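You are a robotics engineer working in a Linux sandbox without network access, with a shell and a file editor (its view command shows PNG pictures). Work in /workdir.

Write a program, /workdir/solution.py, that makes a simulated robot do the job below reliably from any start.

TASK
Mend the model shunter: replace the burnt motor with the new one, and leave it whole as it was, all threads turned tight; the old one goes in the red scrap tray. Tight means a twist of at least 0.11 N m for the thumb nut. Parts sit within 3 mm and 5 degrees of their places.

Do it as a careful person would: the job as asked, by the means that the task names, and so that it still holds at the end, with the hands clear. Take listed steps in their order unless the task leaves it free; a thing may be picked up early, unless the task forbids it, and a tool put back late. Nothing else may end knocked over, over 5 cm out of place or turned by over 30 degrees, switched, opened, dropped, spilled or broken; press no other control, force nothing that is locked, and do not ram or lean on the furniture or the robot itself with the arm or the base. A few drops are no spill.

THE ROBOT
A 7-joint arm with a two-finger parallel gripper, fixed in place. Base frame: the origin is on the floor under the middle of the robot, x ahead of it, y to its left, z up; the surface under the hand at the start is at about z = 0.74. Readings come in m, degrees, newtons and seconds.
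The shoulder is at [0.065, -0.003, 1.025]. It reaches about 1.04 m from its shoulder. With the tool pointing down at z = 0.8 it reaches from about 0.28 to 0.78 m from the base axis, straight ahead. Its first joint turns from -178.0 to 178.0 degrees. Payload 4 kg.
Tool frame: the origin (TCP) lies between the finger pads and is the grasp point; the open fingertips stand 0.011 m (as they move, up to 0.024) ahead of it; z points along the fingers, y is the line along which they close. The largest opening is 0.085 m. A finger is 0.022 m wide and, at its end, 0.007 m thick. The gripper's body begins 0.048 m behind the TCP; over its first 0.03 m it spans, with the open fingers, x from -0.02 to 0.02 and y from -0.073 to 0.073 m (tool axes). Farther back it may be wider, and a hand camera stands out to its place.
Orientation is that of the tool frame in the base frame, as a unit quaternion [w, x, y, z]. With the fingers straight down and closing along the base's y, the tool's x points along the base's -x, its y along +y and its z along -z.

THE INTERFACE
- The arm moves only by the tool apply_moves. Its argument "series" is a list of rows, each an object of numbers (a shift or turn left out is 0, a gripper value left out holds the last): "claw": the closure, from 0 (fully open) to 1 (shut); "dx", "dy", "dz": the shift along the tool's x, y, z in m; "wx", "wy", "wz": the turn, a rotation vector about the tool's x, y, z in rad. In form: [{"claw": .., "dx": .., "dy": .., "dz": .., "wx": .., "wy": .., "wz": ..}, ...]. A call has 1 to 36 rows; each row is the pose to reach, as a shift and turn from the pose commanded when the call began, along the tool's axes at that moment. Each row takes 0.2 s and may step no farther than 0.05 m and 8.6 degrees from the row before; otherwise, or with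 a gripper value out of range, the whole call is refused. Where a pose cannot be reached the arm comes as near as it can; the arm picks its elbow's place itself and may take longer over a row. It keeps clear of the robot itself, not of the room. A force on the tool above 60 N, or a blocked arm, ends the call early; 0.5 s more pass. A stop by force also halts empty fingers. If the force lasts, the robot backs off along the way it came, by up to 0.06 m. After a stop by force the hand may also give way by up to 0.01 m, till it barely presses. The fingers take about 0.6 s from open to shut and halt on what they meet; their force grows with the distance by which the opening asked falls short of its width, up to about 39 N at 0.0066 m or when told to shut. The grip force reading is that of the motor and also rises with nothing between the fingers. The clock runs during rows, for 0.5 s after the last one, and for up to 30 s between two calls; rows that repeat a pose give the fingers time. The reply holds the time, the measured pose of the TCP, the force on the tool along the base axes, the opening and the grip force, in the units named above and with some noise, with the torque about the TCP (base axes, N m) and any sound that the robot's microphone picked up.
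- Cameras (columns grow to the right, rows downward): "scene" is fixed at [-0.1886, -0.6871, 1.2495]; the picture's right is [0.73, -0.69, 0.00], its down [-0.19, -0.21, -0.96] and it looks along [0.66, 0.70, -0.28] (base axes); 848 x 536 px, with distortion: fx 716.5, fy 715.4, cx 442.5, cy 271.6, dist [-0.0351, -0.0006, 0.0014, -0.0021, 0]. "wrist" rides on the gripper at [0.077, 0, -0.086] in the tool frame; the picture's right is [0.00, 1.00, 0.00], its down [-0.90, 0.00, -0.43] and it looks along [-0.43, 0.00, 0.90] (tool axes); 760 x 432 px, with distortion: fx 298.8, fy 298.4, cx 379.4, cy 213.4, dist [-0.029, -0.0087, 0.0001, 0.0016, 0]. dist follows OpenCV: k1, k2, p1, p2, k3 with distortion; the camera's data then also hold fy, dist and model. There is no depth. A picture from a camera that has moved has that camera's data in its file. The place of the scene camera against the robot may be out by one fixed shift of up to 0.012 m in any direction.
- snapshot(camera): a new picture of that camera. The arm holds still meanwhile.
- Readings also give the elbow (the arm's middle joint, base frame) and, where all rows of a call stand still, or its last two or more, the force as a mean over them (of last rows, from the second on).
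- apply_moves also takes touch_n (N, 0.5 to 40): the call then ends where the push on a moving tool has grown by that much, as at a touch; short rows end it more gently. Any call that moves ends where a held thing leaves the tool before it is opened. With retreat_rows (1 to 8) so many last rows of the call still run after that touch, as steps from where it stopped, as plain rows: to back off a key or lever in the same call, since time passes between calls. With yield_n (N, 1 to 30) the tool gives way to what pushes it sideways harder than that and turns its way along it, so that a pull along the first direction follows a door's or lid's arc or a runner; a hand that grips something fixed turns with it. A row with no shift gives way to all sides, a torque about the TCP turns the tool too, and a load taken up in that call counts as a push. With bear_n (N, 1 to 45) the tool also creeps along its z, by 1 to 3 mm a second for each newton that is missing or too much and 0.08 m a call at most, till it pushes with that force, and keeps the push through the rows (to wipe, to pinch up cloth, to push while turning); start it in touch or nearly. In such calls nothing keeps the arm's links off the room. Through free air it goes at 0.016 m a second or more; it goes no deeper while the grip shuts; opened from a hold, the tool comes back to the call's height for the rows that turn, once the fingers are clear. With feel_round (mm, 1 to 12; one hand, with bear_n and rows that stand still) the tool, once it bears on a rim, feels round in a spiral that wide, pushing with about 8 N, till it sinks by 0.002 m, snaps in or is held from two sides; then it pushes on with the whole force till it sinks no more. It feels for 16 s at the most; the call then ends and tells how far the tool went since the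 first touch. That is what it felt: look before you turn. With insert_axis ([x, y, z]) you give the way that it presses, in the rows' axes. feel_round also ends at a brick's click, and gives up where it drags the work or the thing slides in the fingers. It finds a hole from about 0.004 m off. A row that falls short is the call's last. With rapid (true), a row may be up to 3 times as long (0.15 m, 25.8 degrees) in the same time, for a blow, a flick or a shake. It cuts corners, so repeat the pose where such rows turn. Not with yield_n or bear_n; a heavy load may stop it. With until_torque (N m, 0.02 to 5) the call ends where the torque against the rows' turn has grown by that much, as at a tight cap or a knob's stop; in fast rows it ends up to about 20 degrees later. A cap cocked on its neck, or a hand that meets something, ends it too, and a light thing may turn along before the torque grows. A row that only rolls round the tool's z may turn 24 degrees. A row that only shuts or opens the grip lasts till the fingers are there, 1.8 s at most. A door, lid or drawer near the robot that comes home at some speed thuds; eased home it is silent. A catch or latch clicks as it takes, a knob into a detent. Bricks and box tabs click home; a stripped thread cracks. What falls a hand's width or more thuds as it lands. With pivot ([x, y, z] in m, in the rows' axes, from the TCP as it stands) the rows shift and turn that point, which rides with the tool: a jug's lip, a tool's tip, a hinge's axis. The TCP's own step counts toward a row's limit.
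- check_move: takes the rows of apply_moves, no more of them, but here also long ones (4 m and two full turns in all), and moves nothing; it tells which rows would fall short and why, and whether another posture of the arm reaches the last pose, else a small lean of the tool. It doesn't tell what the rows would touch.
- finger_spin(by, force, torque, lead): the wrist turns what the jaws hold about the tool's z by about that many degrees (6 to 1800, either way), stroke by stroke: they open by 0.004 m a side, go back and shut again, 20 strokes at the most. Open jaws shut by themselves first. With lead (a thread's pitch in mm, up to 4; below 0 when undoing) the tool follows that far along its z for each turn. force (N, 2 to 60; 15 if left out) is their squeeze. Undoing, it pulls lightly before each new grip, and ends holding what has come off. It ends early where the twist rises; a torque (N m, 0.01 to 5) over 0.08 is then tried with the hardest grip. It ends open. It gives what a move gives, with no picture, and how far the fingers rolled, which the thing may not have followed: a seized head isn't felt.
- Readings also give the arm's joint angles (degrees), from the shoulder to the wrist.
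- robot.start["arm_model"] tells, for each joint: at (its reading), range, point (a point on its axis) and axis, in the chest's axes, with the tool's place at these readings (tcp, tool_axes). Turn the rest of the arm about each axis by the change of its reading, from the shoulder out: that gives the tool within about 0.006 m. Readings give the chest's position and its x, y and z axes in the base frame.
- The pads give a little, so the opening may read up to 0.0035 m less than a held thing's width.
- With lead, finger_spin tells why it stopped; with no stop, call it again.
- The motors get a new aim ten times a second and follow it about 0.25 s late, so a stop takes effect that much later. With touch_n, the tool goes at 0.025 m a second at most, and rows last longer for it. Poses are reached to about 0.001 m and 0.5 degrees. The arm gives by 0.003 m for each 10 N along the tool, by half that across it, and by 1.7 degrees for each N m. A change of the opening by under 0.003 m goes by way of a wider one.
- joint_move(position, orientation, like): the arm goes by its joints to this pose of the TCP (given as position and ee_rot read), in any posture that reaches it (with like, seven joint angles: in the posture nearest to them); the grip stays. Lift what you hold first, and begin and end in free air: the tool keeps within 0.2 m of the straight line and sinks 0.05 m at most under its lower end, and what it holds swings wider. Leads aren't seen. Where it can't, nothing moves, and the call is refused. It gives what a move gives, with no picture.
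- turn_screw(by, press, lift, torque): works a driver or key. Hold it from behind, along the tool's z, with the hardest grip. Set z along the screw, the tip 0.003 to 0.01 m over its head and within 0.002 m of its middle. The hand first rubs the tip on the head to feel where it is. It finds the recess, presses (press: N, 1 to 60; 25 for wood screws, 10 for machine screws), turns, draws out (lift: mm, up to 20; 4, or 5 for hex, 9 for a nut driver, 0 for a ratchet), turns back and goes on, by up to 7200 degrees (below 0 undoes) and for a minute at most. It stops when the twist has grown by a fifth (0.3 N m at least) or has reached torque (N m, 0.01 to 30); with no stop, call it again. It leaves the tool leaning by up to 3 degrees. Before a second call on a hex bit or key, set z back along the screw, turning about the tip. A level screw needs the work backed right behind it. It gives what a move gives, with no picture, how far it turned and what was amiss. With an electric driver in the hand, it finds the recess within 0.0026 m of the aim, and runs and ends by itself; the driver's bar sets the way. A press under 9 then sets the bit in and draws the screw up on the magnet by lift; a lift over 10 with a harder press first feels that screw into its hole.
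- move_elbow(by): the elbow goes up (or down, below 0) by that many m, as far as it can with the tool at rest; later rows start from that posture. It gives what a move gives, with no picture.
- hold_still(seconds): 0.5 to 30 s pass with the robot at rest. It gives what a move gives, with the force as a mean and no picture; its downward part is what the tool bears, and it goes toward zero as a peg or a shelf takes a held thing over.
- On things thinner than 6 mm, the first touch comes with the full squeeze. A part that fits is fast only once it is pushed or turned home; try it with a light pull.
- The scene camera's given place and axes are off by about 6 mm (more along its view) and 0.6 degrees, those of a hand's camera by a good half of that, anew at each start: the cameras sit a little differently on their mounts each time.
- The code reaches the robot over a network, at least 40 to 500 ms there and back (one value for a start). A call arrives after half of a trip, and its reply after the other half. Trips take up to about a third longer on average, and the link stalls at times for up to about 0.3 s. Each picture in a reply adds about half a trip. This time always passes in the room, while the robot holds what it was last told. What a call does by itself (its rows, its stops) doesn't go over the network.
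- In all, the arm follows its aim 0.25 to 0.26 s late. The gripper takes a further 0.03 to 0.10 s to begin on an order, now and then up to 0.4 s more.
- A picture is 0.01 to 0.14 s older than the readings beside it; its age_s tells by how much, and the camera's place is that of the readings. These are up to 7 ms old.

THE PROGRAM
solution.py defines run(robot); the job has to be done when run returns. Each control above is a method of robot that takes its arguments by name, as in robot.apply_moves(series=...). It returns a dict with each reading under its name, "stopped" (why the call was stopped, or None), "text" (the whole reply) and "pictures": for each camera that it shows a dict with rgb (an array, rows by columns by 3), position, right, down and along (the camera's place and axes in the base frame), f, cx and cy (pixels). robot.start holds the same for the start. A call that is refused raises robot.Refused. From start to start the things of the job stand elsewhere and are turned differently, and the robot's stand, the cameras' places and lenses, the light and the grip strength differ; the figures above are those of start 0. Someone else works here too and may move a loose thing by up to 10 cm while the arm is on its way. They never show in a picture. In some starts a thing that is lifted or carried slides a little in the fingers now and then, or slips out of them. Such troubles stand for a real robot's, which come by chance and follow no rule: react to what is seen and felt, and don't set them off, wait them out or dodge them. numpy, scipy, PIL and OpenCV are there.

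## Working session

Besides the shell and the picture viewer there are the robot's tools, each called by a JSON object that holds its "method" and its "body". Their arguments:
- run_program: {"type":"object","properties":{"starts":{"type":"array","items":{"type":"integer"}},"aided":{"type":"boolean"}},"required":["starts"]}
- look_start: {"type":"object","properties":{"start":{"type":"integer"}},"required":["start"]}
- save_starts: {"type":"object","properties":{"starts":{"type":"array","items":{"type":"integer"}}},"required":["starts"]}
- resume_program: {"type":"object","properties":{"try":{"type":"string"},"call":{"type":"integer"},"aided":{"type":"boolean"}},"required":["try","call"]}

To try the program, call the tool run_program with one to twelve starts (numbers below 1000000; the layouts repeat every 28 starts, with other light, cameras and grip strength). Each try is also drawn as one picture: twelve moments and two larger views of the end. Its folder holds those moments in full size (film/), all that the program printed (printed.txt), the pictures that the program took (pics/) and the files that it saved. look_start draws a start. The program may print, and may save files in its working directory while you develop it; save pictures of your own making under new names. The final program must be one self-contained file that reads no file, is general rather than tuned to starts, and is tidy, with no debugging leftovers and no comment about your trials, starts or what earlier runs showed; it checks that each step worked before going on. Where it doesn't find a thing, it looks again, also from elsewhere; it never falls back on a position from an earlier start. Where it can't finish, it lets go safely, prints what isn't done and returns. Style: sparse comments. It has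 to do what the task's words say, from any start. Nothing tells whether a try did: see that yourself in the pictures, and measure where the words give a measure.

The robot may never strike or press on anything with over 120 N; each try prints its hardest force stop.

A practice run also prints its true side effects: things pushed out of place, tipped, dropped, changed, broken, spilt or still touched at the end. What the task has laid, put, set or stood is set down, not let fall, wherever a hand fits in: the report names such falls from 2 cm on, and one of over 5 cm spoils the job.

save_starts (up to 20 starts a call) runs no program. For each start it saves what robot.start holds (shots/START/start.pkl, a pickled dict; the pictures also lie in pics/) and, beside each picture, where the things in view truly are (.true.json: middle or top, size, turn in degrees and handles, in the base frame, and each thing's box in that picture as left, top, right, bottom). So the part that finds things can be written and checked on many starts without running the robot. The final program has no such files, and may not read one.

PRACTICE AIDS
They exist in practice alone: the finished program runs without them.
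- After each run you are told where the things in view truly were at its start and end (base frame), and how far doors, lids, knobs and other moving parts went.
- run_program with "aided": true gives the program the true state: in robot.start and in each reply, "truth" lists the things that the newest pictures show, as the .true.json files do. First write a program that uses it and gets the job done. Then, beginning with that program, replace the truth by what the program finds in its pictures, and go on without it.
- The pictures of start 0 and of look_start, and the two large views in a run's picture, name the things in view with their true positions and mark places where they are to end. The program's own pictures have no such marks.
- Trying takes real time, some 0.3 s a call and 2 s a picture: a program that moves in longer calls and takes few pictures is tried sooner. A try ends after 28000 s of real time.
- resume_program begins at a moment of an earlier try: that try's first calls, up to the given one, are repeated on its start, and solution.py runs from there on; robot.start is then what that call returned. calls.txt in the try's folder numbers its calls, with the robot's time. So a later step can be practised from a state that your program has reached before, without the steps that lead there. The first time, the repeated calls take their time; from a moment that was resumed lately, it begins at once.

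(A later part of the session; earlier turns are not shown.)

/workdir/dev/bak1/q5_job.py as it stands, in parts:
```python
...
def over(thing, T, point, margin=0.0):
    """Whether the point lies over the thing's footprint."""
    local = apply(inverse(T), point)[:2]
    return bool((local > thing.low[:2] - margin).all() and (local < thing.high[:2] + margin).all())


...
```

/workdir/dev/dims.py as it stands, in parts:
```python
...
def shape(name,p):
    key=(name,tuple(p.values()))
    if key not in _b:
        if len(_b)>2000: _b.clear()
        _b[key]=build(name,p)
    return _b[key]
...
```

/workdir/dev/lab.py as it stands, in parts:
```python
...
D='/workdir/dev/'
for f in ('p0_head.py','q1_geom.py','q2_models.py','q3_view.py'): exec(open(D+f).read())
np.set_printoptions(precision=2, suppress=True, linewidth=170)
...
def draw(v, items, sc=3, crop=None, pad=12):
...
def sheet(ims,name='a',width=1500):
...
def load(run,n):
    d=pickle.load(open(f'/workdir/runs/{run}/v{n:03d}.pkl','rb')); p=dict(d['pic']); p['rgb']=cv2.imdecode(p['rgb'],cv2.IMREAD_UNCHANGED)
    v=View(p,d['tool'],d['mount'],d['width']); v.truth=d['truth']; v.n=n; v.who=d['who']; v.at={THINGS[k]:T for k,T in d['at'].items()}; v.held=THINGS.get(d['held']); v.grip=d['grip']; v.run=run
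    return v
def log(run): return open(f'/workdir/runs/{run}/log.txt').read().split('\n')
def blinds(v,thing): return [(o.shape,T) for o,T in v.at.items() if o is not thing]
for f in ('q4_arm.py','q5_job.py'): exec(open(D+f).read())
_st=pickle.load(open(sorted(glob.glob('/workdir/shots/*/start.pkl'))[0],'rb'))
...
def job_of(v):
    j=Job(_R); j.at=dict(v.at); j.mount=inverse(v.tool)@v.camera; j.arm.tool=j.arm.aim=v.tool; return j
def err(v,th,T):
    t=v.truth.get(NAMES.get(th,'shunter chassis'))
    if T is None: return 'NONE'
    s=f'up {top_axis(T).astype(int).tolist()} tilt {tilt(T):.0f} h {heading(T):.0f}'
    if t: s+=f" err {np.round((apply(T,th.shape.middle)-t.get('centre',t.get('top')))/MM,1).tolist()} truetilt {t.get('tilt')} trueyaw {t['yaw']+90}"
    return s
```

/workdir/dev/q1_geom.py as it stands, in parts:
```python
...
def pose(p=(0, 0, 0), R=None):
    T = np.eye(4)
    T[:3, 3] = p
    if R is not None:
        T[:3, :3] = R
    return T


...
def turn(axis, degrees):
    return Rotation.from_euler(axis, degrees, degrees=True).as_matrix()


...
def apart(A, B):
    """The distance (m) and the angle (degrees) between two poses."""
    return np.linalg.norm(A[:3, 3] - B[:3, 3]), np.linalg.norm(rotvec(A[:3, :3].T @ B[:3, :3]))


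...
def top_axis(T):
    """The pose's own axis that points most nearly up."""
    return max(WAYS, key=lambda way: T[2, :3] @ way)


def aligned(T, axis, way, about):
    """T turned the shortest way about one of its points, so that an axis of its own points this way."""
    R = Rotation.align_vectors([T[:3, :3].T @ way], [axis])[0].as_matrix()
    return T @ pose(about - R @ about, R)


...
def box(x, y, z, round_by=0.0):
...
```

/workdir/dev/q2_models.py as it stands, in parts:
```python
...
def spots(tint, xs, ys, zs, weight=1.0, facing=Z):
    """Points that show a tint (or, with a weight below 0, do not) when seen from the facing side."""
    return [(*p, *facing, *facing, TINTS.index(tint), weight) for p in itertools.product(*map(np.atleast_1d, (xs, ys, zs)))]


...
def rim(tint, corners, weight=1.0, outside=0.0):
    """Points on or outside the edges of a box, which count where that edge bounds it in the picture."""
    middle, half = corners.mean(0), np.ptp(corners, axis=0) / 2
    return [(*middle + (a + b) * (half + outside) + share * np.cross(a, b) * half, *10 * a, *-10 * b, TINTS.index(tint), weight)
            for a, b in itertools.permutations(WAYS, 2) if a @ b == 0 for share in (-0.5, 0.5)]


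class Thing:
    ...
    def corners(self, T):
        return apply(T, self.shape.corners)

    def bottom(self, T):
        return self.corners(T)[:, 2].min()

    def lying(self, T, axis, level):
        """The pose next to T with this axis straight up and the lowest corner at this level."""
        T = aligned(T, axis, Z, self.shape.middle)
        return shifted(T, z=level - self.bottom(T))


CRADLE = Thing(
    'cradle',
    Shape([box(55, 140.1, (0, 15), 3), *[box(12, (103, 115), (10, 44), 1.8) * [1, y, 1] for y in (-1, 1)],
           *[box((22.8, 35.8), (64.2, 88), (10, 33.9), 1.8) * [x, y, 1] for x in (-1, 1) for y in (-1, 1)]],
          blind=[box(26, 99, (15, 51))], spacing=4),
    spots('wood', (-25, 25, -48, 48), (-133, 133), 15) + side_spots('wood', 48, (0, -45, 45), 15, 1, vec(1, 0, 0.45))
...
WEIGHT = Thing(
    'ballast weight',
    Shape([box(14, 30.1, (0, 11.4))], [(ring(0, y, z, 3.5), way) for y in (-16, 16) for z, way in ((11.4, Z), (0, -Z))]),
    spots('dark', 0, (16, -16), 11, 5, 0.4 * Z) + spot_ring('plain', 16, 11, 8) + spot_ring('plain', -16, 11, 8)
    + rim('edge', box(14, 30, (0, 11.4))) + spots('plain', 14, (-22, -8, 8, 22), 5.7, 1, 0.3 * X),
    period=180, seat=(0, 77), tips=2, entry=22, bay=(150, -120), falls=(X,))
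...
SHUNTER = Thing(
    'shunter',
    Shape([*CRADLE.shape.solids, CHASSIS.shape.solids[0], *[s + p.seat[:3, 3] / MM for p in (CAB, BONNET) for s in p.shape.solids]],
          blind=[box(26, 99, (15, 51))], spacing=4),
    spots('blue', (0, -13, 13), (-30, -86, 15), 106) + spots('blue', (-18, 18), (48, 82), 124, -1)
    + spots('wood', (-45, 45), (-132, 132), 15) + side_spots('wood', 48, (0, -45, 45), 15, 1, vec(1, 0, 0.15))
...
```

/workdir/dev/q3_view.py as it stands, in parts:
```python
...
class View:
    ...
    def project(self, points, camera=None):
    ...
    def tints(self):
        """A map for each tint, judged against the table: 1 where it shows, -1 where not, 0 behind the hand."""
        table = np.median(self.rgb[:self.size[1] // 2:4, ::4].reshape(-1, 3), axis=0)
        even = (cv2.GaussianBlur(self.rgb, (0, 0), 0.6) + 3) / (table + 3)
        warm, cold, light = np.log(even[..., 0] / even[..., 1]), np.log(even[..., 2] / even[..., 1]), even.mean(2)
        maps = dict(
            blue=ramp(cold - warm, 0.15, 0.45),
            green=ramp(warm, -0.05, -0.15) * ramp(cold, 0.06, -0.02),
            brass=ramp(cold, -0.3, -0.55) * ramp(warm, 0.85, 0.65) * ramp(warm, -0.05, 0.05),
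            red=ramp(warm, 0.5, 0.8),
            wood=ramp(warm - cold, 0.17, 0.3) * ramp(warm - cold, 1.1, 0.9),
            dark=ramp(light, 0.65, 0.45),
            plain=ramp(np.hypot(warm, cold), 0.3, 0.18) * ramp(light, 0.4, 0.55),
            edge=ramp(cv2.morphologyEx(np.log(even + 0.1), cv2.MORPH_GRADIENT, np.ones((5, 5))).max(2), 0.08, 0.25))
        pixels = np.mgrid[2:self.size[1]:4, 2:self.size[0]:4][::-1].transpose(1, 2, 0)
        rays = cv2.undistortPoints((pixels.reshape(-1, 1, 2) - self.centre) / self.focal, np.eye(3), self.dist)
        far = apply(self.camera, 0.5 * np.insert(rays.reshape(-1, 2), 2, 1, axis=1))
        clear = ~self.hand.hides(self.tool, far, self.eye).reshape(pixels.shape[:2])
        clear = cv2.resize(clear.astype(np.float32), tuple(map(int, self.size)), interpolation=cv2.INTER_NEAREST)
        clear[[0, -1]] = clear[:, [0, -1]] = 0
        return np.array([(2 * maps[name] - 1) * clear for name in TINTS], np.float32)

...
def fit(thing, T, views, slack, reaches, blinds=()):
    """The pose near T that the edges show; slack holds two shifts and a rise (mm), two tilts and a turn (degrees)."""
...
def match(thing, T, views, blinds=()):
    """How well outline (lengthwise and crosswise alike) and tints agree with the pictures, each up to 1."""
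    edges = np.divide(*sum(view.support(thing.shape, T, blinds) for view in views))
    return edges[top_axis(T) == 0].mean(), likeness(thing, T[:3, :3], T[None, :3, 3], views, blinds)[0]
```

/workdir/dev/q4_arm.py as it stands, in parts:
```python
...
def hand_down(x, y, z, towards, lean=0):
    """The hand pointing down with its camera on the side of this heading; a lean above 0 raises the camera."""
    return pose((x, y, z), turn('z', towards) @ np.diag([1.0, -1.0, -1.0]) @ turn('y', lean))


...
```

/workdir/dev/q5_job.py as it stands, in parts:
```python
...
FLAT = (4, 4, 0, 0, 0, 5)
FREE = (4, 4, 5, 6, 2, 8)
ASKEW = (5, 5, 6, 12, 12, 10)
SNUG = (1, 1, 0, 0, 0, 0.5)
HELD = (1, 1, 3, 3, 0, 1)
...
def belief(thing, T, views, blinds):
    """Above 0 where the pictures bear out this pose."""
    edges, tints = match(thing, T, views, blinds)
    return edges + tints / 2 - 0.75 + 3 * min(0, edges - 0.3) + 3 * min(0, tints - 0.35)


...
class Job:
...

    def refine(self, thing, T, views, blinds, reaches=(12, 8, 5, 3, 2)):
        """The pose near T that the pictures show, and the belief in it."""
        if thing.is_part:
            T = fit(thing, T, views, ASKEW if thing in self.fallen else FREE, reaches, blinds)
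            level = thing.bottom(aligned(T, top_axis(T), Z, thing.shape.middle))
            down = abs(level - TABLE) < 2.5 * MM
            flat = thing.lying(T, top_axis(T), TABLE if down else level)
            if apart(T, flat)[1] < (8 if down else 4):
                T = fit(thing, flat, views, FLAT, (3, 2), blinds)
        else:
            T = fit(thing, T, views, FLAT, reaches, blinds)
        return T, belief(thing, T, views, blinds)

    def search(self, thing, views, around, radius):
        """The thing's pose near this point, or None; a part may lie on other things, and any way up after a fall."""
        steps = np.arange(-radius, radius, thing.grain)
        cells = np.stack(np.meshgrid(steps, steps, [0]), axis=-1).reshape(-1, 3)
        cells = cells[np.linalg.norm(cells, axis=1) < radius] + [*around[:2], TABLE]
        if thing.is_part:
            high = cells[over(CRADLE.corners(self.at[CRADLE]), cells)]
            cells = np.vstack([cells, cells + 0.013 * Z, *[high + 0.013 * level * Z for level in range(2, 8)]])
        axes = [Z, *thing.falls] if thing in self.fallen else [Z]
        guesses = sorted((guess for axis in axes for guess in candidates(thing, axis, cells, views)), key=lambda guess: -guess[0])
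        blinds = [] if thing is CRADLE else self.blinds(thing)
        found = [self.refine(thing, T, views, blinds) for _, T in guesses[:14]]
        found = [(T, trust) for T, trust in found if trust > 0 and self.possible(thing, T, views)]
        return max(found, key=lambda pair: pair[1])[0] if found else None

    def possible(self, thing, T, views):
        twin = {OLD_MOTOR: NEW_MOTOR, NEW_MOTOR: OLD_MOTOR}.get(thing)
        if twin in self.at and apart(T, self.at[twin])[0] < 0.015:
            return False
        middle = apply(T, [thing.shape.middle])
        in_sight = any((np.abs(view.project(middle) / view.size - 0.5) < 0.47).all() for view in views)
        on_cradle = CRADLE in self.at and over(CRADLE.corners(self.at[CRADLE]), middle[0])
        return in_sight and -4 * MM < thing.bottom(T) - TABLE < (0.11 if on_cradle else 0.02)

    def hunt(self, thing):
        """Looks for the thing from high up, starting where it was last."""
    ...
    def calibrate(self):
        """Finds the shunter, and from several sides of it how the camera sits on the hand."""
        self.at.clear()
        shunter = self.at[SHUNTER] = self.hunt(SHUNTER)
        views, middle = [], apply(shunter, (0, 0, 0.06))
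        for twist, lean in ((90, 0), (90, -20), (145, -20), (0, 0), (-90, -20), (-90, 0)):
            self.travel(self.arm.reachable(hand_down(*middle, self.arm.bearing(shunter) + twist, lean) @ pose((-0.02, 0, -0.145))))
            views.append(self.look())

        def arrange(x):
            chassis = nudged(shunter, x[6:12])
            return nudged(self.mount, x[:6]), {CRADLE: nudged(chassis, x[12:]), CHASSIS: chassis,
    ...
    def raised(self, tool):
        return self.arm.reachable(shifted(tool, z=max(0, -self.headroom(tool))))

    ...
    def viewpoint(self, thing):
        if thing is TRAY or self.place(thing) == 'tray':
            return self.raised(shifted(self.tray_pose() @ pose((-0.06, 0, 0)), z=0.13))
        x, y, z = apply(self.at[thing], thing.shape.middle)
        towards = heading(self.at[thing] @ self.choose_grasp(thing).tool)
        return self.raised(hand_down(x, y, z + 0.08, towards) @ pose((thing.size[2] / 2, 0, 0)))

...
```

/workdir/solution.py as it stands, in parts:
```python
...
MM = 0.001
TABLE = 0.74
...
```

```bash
    return s
E
cat > t9.py <<'E'
exec(open('lab.py').read())
_b=belief
def belief(th,T,vs,bl):
    r=_b(th,T,vs,bl)
    if r>-0.15: print('     ',round(r,2),np.array(match(th,T,vs,bl)),err(vs[0],th,T))
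    return r
for run,ns,th in (('013_start19',(42,43),WEIGHT),('013_start26',(46,47),BOARD),('013_start3',(77,78),BOARD),('017_start25',(76,77),WEIGHT)):
    vs=[load(run,n) for n in ns]; j=job_of(vs[0]); j.fallen.add(th); t=time.time()
    T=j.search(th,vs,j.at[th][:3,3],0.14); print(run,vs[0].who,th.name,err(vs[0],th,T),round(time.time()-t,1))
for run in sorted(glob.glob('/workdir/runs/01[237]_*')):
    run=os.path.basename(run)
    vs=[load(run,n) for n in (1,2)]; j=job_of(vs[0]); j.at={}; t=time.time()
    T=j.search(SHUNTER,vs,(0.55,0),0.42); print(run,err(vs[0],SHUNTER,T),round(time.time()-t,1))
E
python3 t9.py
```

```text
013_start19 look_twice<inspect<bring ballast weight NONE 24.7
      0.41 [0.68 0.96] up [0, 0, -1] tilt 171 h -170 err [0.5, 0.1, -2.8] truetilt 179 trueyaw 10.0
      0.32 [0.59 0.96] up [0, 0, -1] tilt 171 h 10 err [0.5, 0.1, -2.8] truetilt 179 trueyaw 10.0
      -0.09 [0.36 0.6 ] up [0, 0, -1] tilt 171 h -170 err [-1.2, 9.2, -2.6] truetilt 179 trueyaw 10.0
      -0.04 [0.41 0.6 ] up [0, 0, -1] tilt 171 h 10 err [-1.7, 12.0, -2.5] truetilt 179 trueyaw 10.0
013_start26 look_twice<inspect<bring circuit board up [0, 0, -1] tilt 171 h 10 err [0.5, 0.1, -2.8] truetilt 179 trueyaw 10.0 8.5
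      0.29 [0.58 0.91] up [0, 0, -1] tilt 173 h -179 err [1.3, 0.3, 1.8] truetilt 165 trueyaw 2.0
      0.14 [0.46 0.85] up [0, 0, -1] tilt 180 h 1 err [1.3, -0.1, -0.8] truetilt 165 trueyaw 2.0
      -0.06 [0.38 0.63] up [0, 0, 1] tilt 9 h 1 err [1.4, 0.2, 7.5] truetilt 165 trueyaw 2.0
      0.2 [0.51 0.89] up [0, 0, -1] tilt 171 h 2 err [2.3, 3.5, 6.2] truetilt 165 trueyaw 2.0
      -0.12 [0.36 0.55] up [0, 0, -1] tilt 165 h 3 err [0.5, -16.2, -1.5] truetilt 165 trueyaw 2.0
013_start3 look_twice<inspect<bring circuit board up [0, 0, -1] tilt 173 h -179 err [1.3, 0.3, 1.8] truetilt 165 trueyaw 2.0 12.8
      0.39 [0.7  0.88] up [0, 0, 1] tilt 0 h -3 err [-0.2, -1.1, 0.7] truetilt 0 trueyaw -3.0
      0.32 [0.63 0.88] up [1, 0, 0] tilt 82 h -20 err [5.7, -0.9, -7.9] truetilt 0 trueyaw -3.0
017_start25 look_twice<inspect<bring ballast weight up [0, 0, 1] tilt 0 h -3 err [-0.2, -1.1, 0.7] truetilt 0 trueyaw -3.0 6.4
      0.24 [0.59 0.79] up [0, 0, 1] tilt 0 h -0 err [-2.4, 2.3, 5.5] truetilt 0 trueyaw 0.0
      -0.07 [0.31 0.73] up [0, 0, 1] tilt 0 h 180 err [-2.6, -54.6, 5.5] truetilt 0 trueyaw 0.0
      -0.11 [0.31 0.67] up [0, 0, 1] tilt 0 h -180 err [-2.5, -54.1, 5.5] truetilt 0 trueyaw 0.0
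012_start0 NONE 8.4
012_start13 NONE 6.5
      0.16 [0.48 0.87] up [0, 0, 1] tilt 0 h 0 err [1.9, -3.3, 5.5] truetilt 0 trueyaw 0.0
012_start15 up [0, 0, 1] tilt 0 h 0 err [1.9, -3.3, 5.5] truetilt 0 trueyaw 0.0 13.3
      0.31 [0.63 0.87] up [0, 0, 1] tilt 0 h 0 err [4.1, 2.9, 5.5] truetilt 0 trueyaw 0.0
      0.01 [0.4  0.72] up [0, 0, 1] tilt 0 h -180 err [4.1, 3.2, 5.5] truetilt 0 trueyaw 0.0
      0.01 [0.39 0.74] up [0, 0, 1] tilt 0 h -180 err [4.2, -54.6, 5.5] truetilt 0 trueyaw 0.0
012_start25 up [0, 0, 1] tilt 0 h 0 err [4.1, 2.9, 5.5] truetilt 0 trueyaw 0.0 12.2
      0.2 [0.52 0.87] up [0, 0, 1] tilt 0 h -1 err [-3.1, 2.2, 5.5] truetilt 0 trueyaw 0.0
      -0.04 [0.35 0.73] up [0, 0, 1] tilt 0 h 179 err [-3.8, -55.8, 5.5] truetilt 0 trueyaw 0.0
      -0.01 [0.38 0.73] up [0, 0, 1] tilt 0 h 180 err [-3.2, 2.9, 5.5] truetilt 0 trueyaw 0.0
      -0.13 [0.31 0.63] up [0, 0, 1] tilt 0 h 179 err [-3.6, -34.4, 5.5] truetilt 0 trueyaw 0.0
012_start3 up [0, 0, 1] tilt 0 h -1 err [-3.1, 2.2, 5.5] truetilt 0 trueyaw 0.0 12.3
      0.07 [0.39 0.87] up [0, 0, 1] tilt 0 h -0 err [-3.0, 3.5, 5.5] truetilt 0 trueyaw 0.0
      -0.04 [0.35 0.73] up [0, 0, 1] tilt 0 h -180 err [-2.9, 0.0, 5.5] truetilt 0 trueyaw 0.0
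      -0.08 [0.31 0.74] up [0, 0, 1] tilt 0 h -180 err [-2.5, -51.8, 5.5] truetilt 0 trueyaw 0.0
012_start7 up [0, 0, 1] tilt 0 h -0 err [-3.0, 3.5, 5.5] truetilt 0 trueyaw 0.0 13.3
      0.19 [0.57 0.75] up [0, 0, 1] tilt 0 h -1 err [-2.0, 1.7, 5.5] truetilt 0 trueyaw 0.0
013_start0 up [0, 0, 1] tilt 0 h -1 err [-2.0, 1.7, 5.5] truetilt 0 trueyaw 0.0 9.0
      0.37 [0.68 0.88] up [0, 0, 1] tilt 0 h -0 err [4.5, 1.3, 5.5] truetilt 0 trueyaw 0.0
      -0.06 [0.35 0.69] up [0, 0, 1] tilt 0 h -180 err [4.4, -56.2, 5.5] truetilt 0 trueyaw 0.0
      -0.09 [0.34 0.64] up [0, 0, 1] tilt 0 h -180 err [4.4, 2.0, 5.5] truetilt 0 trueyaw 0.0
013_start12 up [0, 0, 1] tilt 0 h -0 err [4.5, 1.3, 5.5] truetilt 0 trueyaw 0.0 11.1
      0.17 [0.47 0.9 ] up [0, 0, 1] tilt 0 h -0 err [2.0, -3.0, 5.5] truetilt 0 trueyaw 0.0
      -0.12 [0.34 0.59] up [0, 0, 1] tilt 0 h 180 err [2.1, -0.6, 5.5] truetilt 0 trueyaw 0.0
013_start15 up [0, 0, 1] tilt 0 h -0 err [2.0, -3.0, 5.5] truetilt 0 trueyaw 0.0 11.7
      0.34 [0.65 0.89] up [0, 0, 1] tilt 0 h -0 err [2.6, 1.1, 5.5] truetilt 0 trueyaw 0.0
      -0.09 [0.31 0.69] up [0, 0, 1] tilt 0 h 180 err [2.1, -56.8, 5.5] truetilt 0 trueyaw 0.0
      -0.06 [0.36 0.67] up [0, 0, 1] tilt 0 h 179 err [2.3, 1.5, 5.5] truetilt 0 trueyaw 0.0
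013_start19 up [0, 0, 1] tilt 0 h -0 err [2.6, 1.1, 5.5] truetilt 0 trueyaw 0.0 13.5
      0.07 [0.4  0.83] up [0, 0, 1] tilt 0 h -1 err [-0.7, -3.4, 5.5] truetilt 0 trueyaw 0.0
      -0.13 [0.29 0.68] up [0, 0, 1] tilt 0 h 179 err [-0.6, -0.2, 5.5] truetilt 0 trueyaw 0.0
013_start2 up [0, 0, 1] tilt 0 h -1 err [-0.7, -3.4, 5.5] truetilt 0 trueyaw 0.0 12.1
      0.32 [0.61 0.92] up [0, 0, 1] tilt 0 h -1 err [0.2, 2.1, 5.5] truetilt 0 trueyaw 0.0
      -0.07 [0.41 0.53] up [0, 0, 1] tilt 0 h 179 err [-0.1, 2.6, 5.5] truetilt 0 trueyaw 0.0
013_start26 up [0, 0, 1] tilt 0 h -1 err [0.2, 2.1, 5.5] truetilt 0 trueyaw 0.0 14.7
      0.22 [0.55 0.85] up [0, 0, 1] tilt 0 h -1 err [-3.4, 1.8, 5.5] truetilt 0 trueyaw 0.0
      -0.08 [0.33 0.68] up [0, 0, 1] tilt 0 h 180 err [-4.0, -54.7, 5.5] truetilt 0 trueyaw 0.0
      -0.05 [0.36 0.68] up [0, 0, 1] tilt 0 h 179 err [-3.7, 2.3, 5.5] truetilt 0 trueyaw 0.0
013_start3 up [0, 0, 1] tilt 0 h -1 err [-3.4, 1.8, 5.5] truetilt 0 trueyaw 0.0 12.6
      0.29 [0.63 0.81] up [0, 0, 1] tilt 0 h 1 err [1.9, -1.4, 5.5] truetilt 0 trueyaw 0.0
      -0.07 [0.36 0.64] up [0, 0, 1] tilt 0 h 179 err [1.6, -1.6, 5.5] truetilt 0 trueyaw 0.0
      -0.13 [0.3  0.62] up [0, 0, 1] tilt 0 h -179 err [2.6, -55.9, 5.5] truetilt 0 trueyaw 0.0
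013_start6 up [0, 0, 1] tilt 0 h 1 err [1.9, -1.4, 5.5] truetilt 0 trueyaw 0.0 11.8
      0.14 [0.52 0.75] up [0, 0, 1] tilt 0 h -1 err [-1.9, 1.5, 5.5] truetilt 0 trueyaw 0.0
017_start0 up [0, 0, 1] tilt 0 h -1 err [-1.9, 1.5, 5.5] truetilt 0 trueyaw 0.0 7.1
      0.32 [0.64 0.85] up [0, 0, 1] tilt 0 h 0 err [4.2, 3.4, 5.5] truetilt 0 trueyaw 0.0
      -0.02 [0.36 0.75] up [0, 0, 1] tilt 0 h -180 err [4.3, -54.8, 5.5] truetilt 0 trueyaw 0.0
      -0.02 [0.39 0.68] up [0, 0, 1] tilt 0 h -179 err [4.2, 3.5, 5.5] truetilt 0 trueyaw 0.0
017_start25 up [0, 0, 1] tilt 0 h 0 err [4.2, 3.4, 5.5] truetilt 0 trueyaw 0.0 11.6
      0.15 [0.5  0.81] up [0, 0, 1] tilt 0 h 0 err [-2.6, 1.4, 5.5] truetilt 0 trueyaw 0.0
      -0.1 [0.31 0.68] up [0, 0, 1] tilt 0 h -180 err [-2.5, -53.6, 5.5] truetilt 0 trueyaw 0.0
      -0.09 [0.34 0.64] up [0, 0, 1] tilt 0 h -180 err [-2.8, 0.9, 5.5] truetilt 0 trueyaw 0.0
017_start7 up [0, 0, 1] tilt 0 h 0 err [-2.6, 1.4, 5.5] truetilt 0 trueyaw 0.0 8.9
```

```bash
cd /workdir/dev; cat > t7.py <<'E'
exec(open('lab.py').read())
vs=[load('013_start19',n) for n in (42,43)]; j=job_of(vs[0]); th=WEIGHT; j.fallen.add(th)
c=np.array(vs[0].truth['ballast weight']['centre']); T=pose(c,turn('y',-90))@pose(-th.shape.middle)
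print(top_axis(T), match(th,T,vs,j.blinds(th)), j.at[th][:3,3], [v.project(c[None]) for v in vs])
T2,b=j.refine(th,T,vs,j.blinds(th)); print(b,err(vs[0],th,T2),match(th,T2,vs,j.blinds(th)))
_c=candidates
def candidates(th,ax,cells,views):
    r=_c(th,ax,cells,views)
    for s,T in r: print(ax,round(s,2),err(vs[0],th,T))
    return r
j.search(th,vs,j.at[th][:3,3],0.14)
sheet([draw(v,[(th.shape,T2)],sc=3,pad=25) for v in vs]+[cv2.resize(((v.tints[7]+1)*127).astype(np.uint8),None,fx=.6,fy=.6)[::-1,::-1,None].repeat(3,2) for v in vs],width=1500)
E
python3 t7.py
```

```text
[1. 0. 0.] (np.float64(0.3758980391439961), np.float64(0.35261489774869836)) [ 0.58 -0.1   0.74] [array([[317.26,  75.59]]), array([[420.28,  -1.7 ]])]
-0.37421102021368813 up [1, 0, 0] tilt 89 h 77 err [-0.1, -0.2, -0.2] truetilt 90 trueyaw 0.0 (np.float64(0.5487170378940056), np.float64(0.25059198339780175))
[0. 0. 1.] 0.43 up [0, 0, 1] tilt 0 h 142 err [25.4, 32.0, -20.3] truetilt 90 trueyaw 0.0
[0. 0. 1.] 0.42 up [0, 0, 1] tilt 0 h 157 err [10.3, 36.0, -11.6] truetilt 90 trueyaw 0.0
[0. 0. 1.] 0.39 up [0, 0, 1] tilt 0 h 30 err [10.7, 19.0, -20.3] truetilt 90 trueyaw 0.0
[0. 0. 1.] 0.38 up [0, 0, 1] tilt 0 h 170 err [7.5, 24.6, -7.3] truetilt 90 trueyaw 0.0
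[0. 0. 1.] 0.38 up [0, 0, 1] tilt 0 h 156 err [9.6, 44.2, -20.3] truetilt 90 trueyaw 0.0
[0. 0. 1.] 0.34 up [0, 0, 1] tilt 0 h 140 err [25.0, 45.1, -20.3] truetilt 90 trueyaw 0.0
[1. 0. 0.] 0.61 up [1, 0, 0] tilt 90 h 90 err [136.7, -0.0, 79.0] truetilt 90 trueyaw 0.0
[1. 0. 0.] 0.54 up [1, 0, 0] tilt 90 h 80 err [48.3, -6.7, -12.0] truetilt 90 trueyaw 0.0
[1. 0. 0.] 0.53 up [1, 0, 0] tilt 90 h 60 err [171.3, -72.6, 40.0] truetilt 90 trueyaw 0.0
[1. 0. 0.] 0.49 up [1, 0, 0] tilt 90 h 120 err [40.1, 7.4, -12.0] truetilt 90 trueyaw 0.0
[1. 0. 0.] 0.47 up [1, 0, 0] tilt 90 h 60 err [157.3, -74.6, 53.0] truetilt 90 trueyaw 0.0
[1. 0. 0.] 0.46 up [1, 0, 0] tilt 90 h 60 err [123.3, -56.6, 79.0] truetilt 90 trueyaw 0.0
```

View /workdir/v/a.png

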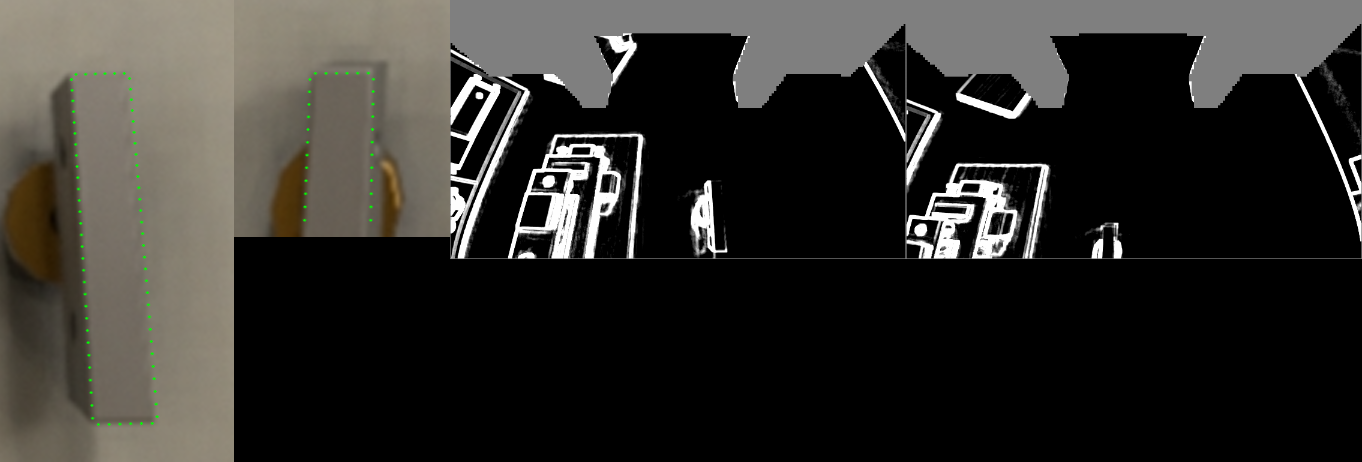

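```bash
cd /workdir/dev; cat > t7.py <<'E'
exec(open('lab.py').read())
for run in sorted(glob.glob('/workdir/runs/01[237]_*')):
    run=os.path.basename(run); v=load(run,2)
    table = np.median(v.rgb[:216:4, ::4].reshape(-1, 3), axis=0)
    even = (cv2.GaussianBlur(v.rgb, (0, 0), 0.6) + 3) / (table + 3)
    g=cv2.morphologyEx(np.log(even + 0.1), cv2.MORPH_GRADIENT, np.ones((5, 5))).max(2)
    pts=np.mgrid[0.4:0.56:60j,-0.3:0.05:80j,.74:.74:1j].reshape(3,-1).T; px=v.project(pts).astype(int); px=px[((px>0)&(px<v.size)).all(1)]
    x=g[px[:,1],px[:,0]][v.tints[7][px[:,1],px[:,0]]!=0]
    print(run,table,np.round(np.median(g[:216]),3),np.round(np.percentile(x,[50,90,97])*100,1))
E
python3 t7.py
```

```text
012_start0 [157. 139. 124.] 0.023 [1.7 3.  3.9]
012_start13 [149. 142. 122.] 0.022 [1.8 3.5 4.5]
012_start15 [143. 134. 114.] 0.023 [ 2.   3.9 12.5]
012_start25 [127. 123. 109.] 0.028 [ 2.1  4.6 62.4]
012_start3 [121. 117.  98.] 0.029 [1.9 3.1 4. ]
012_start7 [129. 128. 116.] 0.025 [2.  3.4 4.8]
013_start0 [153. 136. 120.] 0.025 [1.8 3.1 4.1]
013_start12 [135. 131. 115.] 0.024 [ 2.2  5.1 46.9]
013_start15 [139. 130. 110.] 0.025 [ 2.   4.1 20.4]
013_start19 [127. 118. 103.] 0.027 [ 2.   4.3 32.4]
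013_start2 [133. 121. 107.] 0.024 [ 2.1  4.4 34. ]
013_start26 [124. 119. 102.] 0.027 [2.1 3.8 4.9]
013_start3 [117.  112.   94.5] 0.03 [2.  3.2 4. ]
013_start6 [121. 112.  94.] 0.029 [2.  3.3 4.9]
017_start0 [153. 136. 120.] 0.025 [1.8 3.  4.2]
017_start25 [122. 119. 105.] 0.027 [ 2.1  4.7 68.2]
017_start7 [126. 125. 113.] 0.025 [2.1 3.7 4.9]
```

```bash
cd /workdir/dev; python3 - <<'E'
s=open('q3_view.py').read()
s=s.replace("np.ones((5, 5))).max(2), 0.08, 0.25))","np.ones((5, 5))).max(2), 0.05, 0.14))")
open('q3_view.py','w').write(s)
s=open('q2_models.py').read()
s=s.replace("""    + rim('edge', box(14, 30, (0, 11.4))) + spots('plain', 14, (-22, -8, 8, 22), 5.7, 1, 0.3 * X),""",
"""    + spots('edge', 14, (0, -22, 22), 5.7, -1.5, 0.3 * X) + spots('plain', 14, (0, -22, 22), 5.7, 1, 0.3 * X)
    + spots('edge', 14, (-30, 30), 5.7, 1.5, 0.3 * X) + rim('edge', box(14, 30, (0, 11.4))),""")
s=s.replace("spots('blue', (-18, 18), (48, 82), 124, -1)","spots('blue', (-18, 18), (48, 82), 124, -2)")
s=s.replace("spots('blue', (0, -13, 13), (-30, -86, 15), 106)","spots('blue', (0, -13, 13), (-30, -86, -55), 106, 1.5)")
open('q2_models.py','w').write(s)
s=open('q5_job.py').read()
a=s.index("    def refine("); b=s.index("    def possible(")
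s=s[:a]+'''    def refine(self, thing, T, views, blinds, reaches=(12, 8, 5, 3, 2)):
        """The pose near T that the pictures show, and the belief in it; it lies flat unless it is seen not to."""
        slack = ASKEW if thing in self.fallen else FREE if thing.is_part else UNTRUED if thing is SHUNTER else FLAT
        T = fit(thing, T, views, slack, reaches, blinds)
        trust = belief(thing, T, views, blinds)
        level = thing.bottom(aligned(T, top_axis(T), Z, thing.shape.middle))
        flat = thing.lying(T, top_axis(T), TABLE if level < TABLE + 2.5 * MM else level)
        askew = apart(T, flat)[1]
        if not thing.is_part or askew > 12:
            return T, trust
        flat = fit(thing, flat, views, FLAT, (4, 3, 2), blinds)
        flat_trust = belief(thing, flat, views, blinds)
        return (flat, flat_trust) if flat_trust > trust - (0.15 if askew < 4 else 0.03) else (T, trust)

    def search(self, thing, views, around, radius):
        """The thing's pose near this point, or None; a part may lie on other things, and any way up after a fall."""
        steps = np.arange(-radius, radius, thing.grain)
        cells = np.stack(np.meshgrid(steps, steps, [0]), axis=-1).reshape(-1, 3)
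        cells = cells[np.linalg.norm(cells, axis=1) < radius] + [*around[:2], TABLE]
        regions = [cells]
        if thing.is_part:
            high = over(CRADLE.corners(self.at[CRADLE]), cells)
            regions = [np.vstack([area + 0.013 * level * Z for level in levels])
                       for area, levels in ((cells[~high], range(2)), (cells[high], range(1, 8)))]
        axes = [Z, *thing.falls] if thing in self.fallen else [Z]
        blinds, found = [] if thing is CRADLE else self.blinds(thing), []
        for region in regions:
            guesses = sorted((guess for axis in axes for guess in candidates(thing, axis, region, views)), key=lambda guess: -guess[0])
            found += [self.refine(thing, T, views, blinds) for _, T in guesses[:10]]
        found = [(T, trust) for T, trust in found if trust > 0 and self.possible(thing, T, views)]
        return max(found, key=lambda pair: pair[1])[0] if found else None

'''+s[b:]
s=s.replace("SNUG = (","UNTRUED = (4, 4, 3, 0.5, 0.5, 5)\nSNUG = (")
s=s.replace("""        shunter = self.at[SHUNTER] = self.hunt(SHUNTER)""","""        shunter = self.at[SHUNTER] = SHUNTER.lying(self.hunt(SHUNTER), Z, TABLE)""")
s=s.replace("""        return in_sight and -4 * MM < thing.bottom(T) - TABLE < (0.11 if on_cradle else 0.02)""","""        return in_sight and (not thing.is_part or -4 * MM < thing.bottom(T) - TABLE < (0.11 if on_cradle else 0.02))""")
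s=s.replace("""        return self.raised(hand_down(x, y, z + 0.08, towards) @ pose((thing.size[2] / 2, 0, 0)))""",
"""        wide = 0.03 * (thing in self.fallen)
        return self.raised(hand_down(x, y, z + 0.08 + wide, towards) @ pose((max(thing.size[2] / 2, wide), 0, 0)))""")
open('q5_job.py','w').write(s)
E
sed -i "s/if r>-0.15/if r>-0.02/; s/01\[237\]_/01[2]_/" t9.py; python3 t9.py
```

```text
      0.07 [0.51 0.61] up [1, 0, 0] tilt 94 h 130 err [1.4, -0.1, -0.5] truetilt 90 trueyaw 0.0
      0.11 [0.52 0.66] up [1, 0, 0] tilt 90 h -179 err [0.3, 0.6, -0.5] truetilt 90 trueyaw 0.0
013_start19 look_twice<inspect<bring ballast weight up [1, 0, 0] tilt 90 h -179 err [0.3, 0.6, -0.5] truetilt 90 trueyaw 0.0 65.2
      0.41 [0.68 0.96] up [0, 0, -1] tilt 171 h -170 err [0.5, 0.1, -2.8] truetilt 179 trueyaw 10.0
      0.39 [0.66 0.96] up [0, 0, -1] tilt 180 h -170 err [-0.9, 0.2, 0.2] truetilt 179 trueyaw 10.0
      0.32 [0.59 0.96] up [0, 0, -1] tilt 171 h 10 err [0.5, 0.1, -2.8] truetilt 179 trueyaw 10.0
      0.29 [0.56 0.96] up [0, 0, -1] tilt 180 h 10 err [-0.8, -0.1, 0.2] truetilt 179 trueyaw 10.0
013_start26 look_twice<inspect<bring circuit board up [0, 0, -1] tilt 180 h -170 err [-0.9, 0.2, 0.2] truetilt 179 trueyaw 10.0 8.8
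      0.29 [0.58 0.91] up [0, 0, -1] tilt 173 h -179 err [1.3, 0.3, 1.8] truetilt 165 trueyaw 2.0
      0.23 [0.54 0.87] up [0, 0, -1] tilt 180 h -180 err [1.4, 0.3, 1.8] truetilt 165 trueyaw 2.0
      0.22 [0.53 0.9 ] up [0, 0, -1] tilt 174 h 1 err [0.6, -0.1, 0.6] truetilt 165 trueyaw 2.0
      0.14 [0.46 0.85] up [0, 0, -1] tilt 180 h 1 err [1.3, -0.1, -0.8] truetilt 165 trueyaw 2.0
      0.23 [0.53 0.9 ] up [0, 0, -1] tilt 175 h 1 err [0.8, 0.0, 0.8] truetilt 165 trueyaw 2.0
      0.13 [0.45 0.85] up [0, 0, -1] tilt 180 h 1 err [1.3, -0.0, -0.8] truetilt 165 trueyaw 2.0
      0.22 [0.53 0.89] up [0, 0, -1] tilt 175 h 0 err [2.3, 3.5, 13.1] truetilt 165 trueyaw 2.0
      0.16 [0.46 0.9 ] up [0, 0, -1] tilt 180 h 1 err [1.9, 2.9, 13.1] truetilt 165 trueyaw 2.0
013_start3 look_twice<inspect<bring circuit board up [0, 0, -1] tilt 173 h -179 err [1.3, 0.3, 1.8] truetilt 165 trueyaw 2.0 16.9
      0.5 [0.77 0.95] up [0, 0, 1] tilt 2 h -3 err [-0.6, -1.1, -1.3] truetilt 0 trueyaw -3.0
      0.43 [0.7  0.95] up [0, 0, 1] tilt 0 h -3 err [-0.2, -1.1, 0.7] truetilt 0 trueyaw -3.0
      0.34 [0.63 0.93] up [1, 0, 0] tilt 77 h -14 err [4.5, -0.7, -7.1] truetilt 0 trueyaw -3.0
      0.5 [0.77 0.95] up [0, 0, 1] tilt 2 h -3 err [-0.5, -1.1, -1.1] truetilt 0 trueyaw -3.0
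      0.43 [0.7  0.95] up [0, 0, 1] tilt 0 h -3 err [-0.2, -1.1, 0.7] truetilt 0 trueyaw -3.0
017_start25 look_twice<inspect<bring ballast weight up [0, 0, 1] tilt 0 h -3 err [-0.2, -1.1, 0.7] truetilt 0 trueyaw -3.0 47.4
      0.36 [0.69 0.84] up [0, 0, 1] tilt 0 h -0 err [-1.4, 1.4, 1.2] truetilt 0 trueyaw 0.0
012_start0 NONE 8.6
012_start13 NONE 6.8
      0.33 [0.64 0.9 ] up [0, 0, 1] tilt 0 h 0 err [2.9, -3.1, 2.5] truetilt 0 trueyaw 0.0
012_start15 up [0, 0, 1] tilt 0 h 0 err [2.9, -3.1, 2.5] truetilt 0 trueyaw 0.0 13.2
      0.34 [0.65 0.87] up [0, 0, 1] tilt 0 h 0 err [4.5, 2.3, 4.4] truetilt 0 trueyaw 0.0
      0.03 [0.39 0.78] up [0, 0, 1] tilt 0 h -180 err [4.3, -54.6, 5.3] truetilt 0 trueyaw 0.0
012_start25 up [0, 0, 1] tilt 0 h 0 err [4.5, 2.3, 4.4] truetilt 0 trueyaw 0.0 13.1
      0.31 [0.62 0.88] up [0, 0, 1] tilt 1 h -0 err [-1.6, 1.2, 2.8] truetilt 0 trueyaw 0.0
      0.01 [0.38 0.75] up [0, 0, 1] tilt 1 h 180 err [-2.3, -55.9, 3.5] truetilt 0 trueyaw 0.0
012_start3 up [0, 0, 1] tilt 1 h -0 err [-1.6, 1.2, 2.8] truetilt 0 trueyaw 0.0 14.3
      0.31 [0.62 0.87] up [0, 0, 1] tilt 0 h -0 err [-5.0, 2.9, 14.5] truetilt 0 trueyaw 0.0
      0.01 [0.37 0.79] up [0, 0, 1] tilt 0 h 180 err [-5.9, -53.9, 15.6] truetilt 0 trueyaw 0.0
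012_start7 up [0, 0, 1] tilt 0 h -0 err [-5.0, 2.9, 14.5] truetilt 0 trueyaw 0.0 13.9
```

```bash
cd /workdir/dev; wc -l p0_head.py q1_geom.py q2_models.py q3_view.py q4_arm.py q5_job.py dbg.py lab.py; cat b.sh; cat p0_head.py q1_geom.py
```

```text
   22 p0_head.py
  187 q1_geom.py
  155 q2_models.py
  187 q3_view.py
  144 q4_arm.py
  659 q5_job.py
   73 dbg.py
   55 lab.py
 1482 total
#!/bin/sh
cd /workdir/dev; cat p0_head.py q1_geom.py q2_models.py q3_view.py q4_arm.py q5_job.py "$@" > ../solution.py; python3 -m py_compile ../solution.py && rm -rf ../__pycache__
"""Swaps the burnt motor of the model shunter for the new one."""
import collections
import contextlib
import functools
import itertools
import math

import cv2
import numpy as np
from scipy.spatial import ConvexHull
from scipy.spatial.transform import Rotation

MM = 0.001
TABLE = 0.74
OPEN = 0.085
X, Y, Z = np.eye(3)
WAYS = (X, Y, Z, -X, -Y, -Z)
TINTS = ('blue', 'green', 'brass', 'red', 'wood', 'dark', 'plain', 'edge')


class Trouble(Exception):
    """A step did not go as it should."""


# ---------------------------------------------------------------- poses

def vec(*xs):
    return np.array(xs, float)


def unit(v):
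    return v / (np.linalg.norm(v, axis=-1, keepdims=True) + 1e-12)


def pose(p=(0, 0, 0), R=None):
    T = np.eye(4)
    T[:3, 3] = p
    if R is not None:
        T[:3, :3] = R
    return T


def inverse(T):
    return pose(-T[:3, :3].T @ T[:3, 3], T[:3, :3].T)


def apply(T, points):
    return np.asarray(points) @ T[:3, :3].T + T[:3, 3]


def turn(axis, degrees):
    return Rotation.from_euler(axis, degrees, degrees=True).as_matrix()


def rotvec(R):
    return Rotation.from_matrix(R).as_rotvec(degrees=True)


def from_rotvec(degrees):
    return Rotation.from_rotvec(degrees, degrees=True).as_matrix()


def shifted(T, x=0.0, y=0.0, z=0.0):
    return pose((x, y, z)) @ T


def nudged(T, step, about=(0, 0, 0)):
    """T shifted by step[:3] (mm) and turned by step[3:] (degrees) about a point, all in its own axes."""
    R = from_rotvec(step[3:])
    return T @ pose(about - R @ about + MM * np.asarray(step[:3]), R)


def step_between(A, B):
    """The step by which nudged() takes A to B."""
    D = inverse(A) @ B
    return np.append(D[:3, 3] / MM, rotvec(D[:3, :3]))


def apart(A, B):
    """The distance (m) and the angle (degrees) between two poses."""
    return np.linalg.norm(A[:3, 3] - B[:3, 3]), np.linalg.norm(rotvec(A[:3, :3].T @ B[:3, :3]))


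def heading(T):
    return math.degrees(math.atan2(T[1, 0], T[0, 0]))


def tilt(T):
    return math.degrees(math.acos(np.clip(T[2, 2], -1, 1)))


def top_axis(T):
    """The pose's own axis that points most nearly up."""
    return max(WAYS, key=lambda way: T[2, :3] @ way)


def aligned(T, axis, way, about):
    """T turned the shortest way about one of its points, so that an axis of its own points this way."""
    R = Rotation.align_vectors([T[:3, :3].T @ way], [axis])[0].as_matrix()
    return T @ pose(about - R @ about, R)


def standing(x, y, yaw, z=TABLE):
    return pose((x, y, z), turn('z', yaw))


def wrap(degrees, period=360.0):
    return (degrees + period / 2) % period - period / 2


# ---------------------------------------------------------------- shapes (built in mm)

def box(x, y, z, round_by=0.0):
    spans = [(-s, s) if np.isscalar(s) else s for s in (x, y, z)]
    if not round_by:
        return np.array(list(itertools.product(*spans)), float)
    ways = unit(np.array([w for w in itertools.product((0, 1), repeat=3) if any(w)], float))
    points = []
    for ends in itertools.product((0, 1), repeat=3):
        sign = 2.0 * np.array(ends) - 1
        corner = vec(*[s[e] for s, e in zip(spans, ends)])
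        points.append(corner + sign * round_by * (ways - 1))
    return np.vstack(points)


def ring(x, y, z, radius, sides=16):
    a = np.arange(sides) * 2 * math.pi / sides
    return np.column_stack([x + radius * np.cos(a), y + radius * np.sin(a), np.full(sides, z)])


def post(x, y, *levels, sides=16):
    """An upright round body, given as (z, radius) levels."""
    return np.vstack([ring(x, y, z, radius, sides) for z, radius in levels])


def panel(axis, at, a, b):
    """The outline of a rectangle on the plane where this axis has this value."""
    a, b = [(-s, s) if np.isscalar(s) else s for s in (a, b)]
    return np.insert(np.array([[a[0], b[0]], [a[1], b[0]], [a[1], b[1]], [a[0], b[1]]], float), axis, at, axis=1)


def over(body, points, margin=0.0):
    """Which of the points lie over the footprint of a body, given by its corners."""
    return (points @ COMPASS < (body @ COMPASS).max(0) + margin).all(-1)


def gap(a, b):
    """The room between the footprints of two bodies."""
    return ((a @ COMPASS).min(0) - (b @ COMPASS).max(0)).max()


COMPASS = ring(0, 0, 0, 1, 72).T


class Shape:
    """Convex solids and outlines drawn on them, with points sampled along all edges."""

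    def __init__(self, solids, marks=(), blind=(), spacing=2.0):
        edges, planes = [], []
        for k, points in enumerate([*solids, *blind]):
            hull = ConvexHull(points)
            tris, beside = hull.simplices, hull.neighbors
            a, b, c = (points[tris[:, i]] for i in range(3))
            normal = unit(np.cross(b - a, c - a))
            normal *= np.sign(((a - points.mean(0)) * normal).sum(1))[:, None]
            planes.append(np.unique(np.column_stack([normal, (normal * a).sum(1) * MM]).round(6), axis=0))
            for i, j in itertools.product(range(len(tris) if k < len(solids) else 0), range(3)):
                bend = normal[i] @ normal[beside[i, j]]
                if beside[i, j] > i and bend < 0.9995:
                    edges.append((points[tris[i, j - 1]], points[tris[i, j - 2]], normal[i], normal[beside[i, j]], bend < 0.55))
        for outline, normal in marks:
            edges += [(a, b, vec(*normal), vec(*normal), True) for a, b in zip(outline, np.roll(outline, 1, axis=0))]
        samples = []
        for a, b, n1, n2, sharp in edges:
            length = np.linalg.norm(b - a)
            count = max(1, int(length / spacing + 0.537))
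            samples += [[*(a + (b - a) * (i + 0.5) / count) * MM, *(b - a) / count * MM, *n1, *n2, sharp] for i in range(count)]
        self.solids, samples = solids, np.array(samples)
        self.points, self.steps, self.n1, self.n2 = (samples[:, i:i + 3] for i in (0, 3, 6, 9))
        self.sharp = samples[:, 12] > 0
        self.planes = np.vstack(planes)
        self.first = np.cumsum([0] + [len(p) for p in planes[:-1]])
        corners = np.vstack([*solids, *blind]) * MM
        self.corners = corners[ConvexHull(corners).vertices]
        self.middle = (corners.min(0) + corners.max(0)) / 2

    def distance(self, T, points):
        """About how far the nearest of the points is from this shape, standing at T."""
        beyond = apply(inverse(T), points) @ self.planes[:, :3].T - self.planes[:, 3]
        return np.maximum.reduceat(beyond, self.first, axis=1).min()

    def hides(self, T, points, eye):
        """Which of the points this shape, standing at T, hides from the eye."""
        back = inverse(T)
        start, eye = apply(back, points), apply(back, eye)
        way = unit(eye - start)
        room = self.planes[:, 3] - 0.1 * MM - start @ self.planes[:, :3].T
        rate = way @ self.planes[:, :3].T
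        reach = room / np.where(np.abs(rate) < 1e-9, 1e-9, rate)
        enter = np.maximum.reduceat(np.where(rate <= -1e-9, reach, 0.5 * MM), self.first, axis=1)
        leave = np.minimum.reduceat(np.where(rate > -1e-9, reach, 1.0), self.first, axis=1)
        return (np.maximum(enter, 0.5 * MM) < leave).any(1)

    def outline(self, T, eye):
        """The edge samples that stand out as seen from the eye."""
        to_eye = unit(apply(inverse(T), eye) - self.points)
        away, towards = np.sort([(to_eye * self.n1).sum(1), (to_eye * self.n2).sum(1)], axis=0)
        ids = np.flatnonzero(np.where(self.sharp, towards > 0.15, away * towards < 0))
        return ids[~self.hides(T, apply(T, self.points[ids]), eye)]
```

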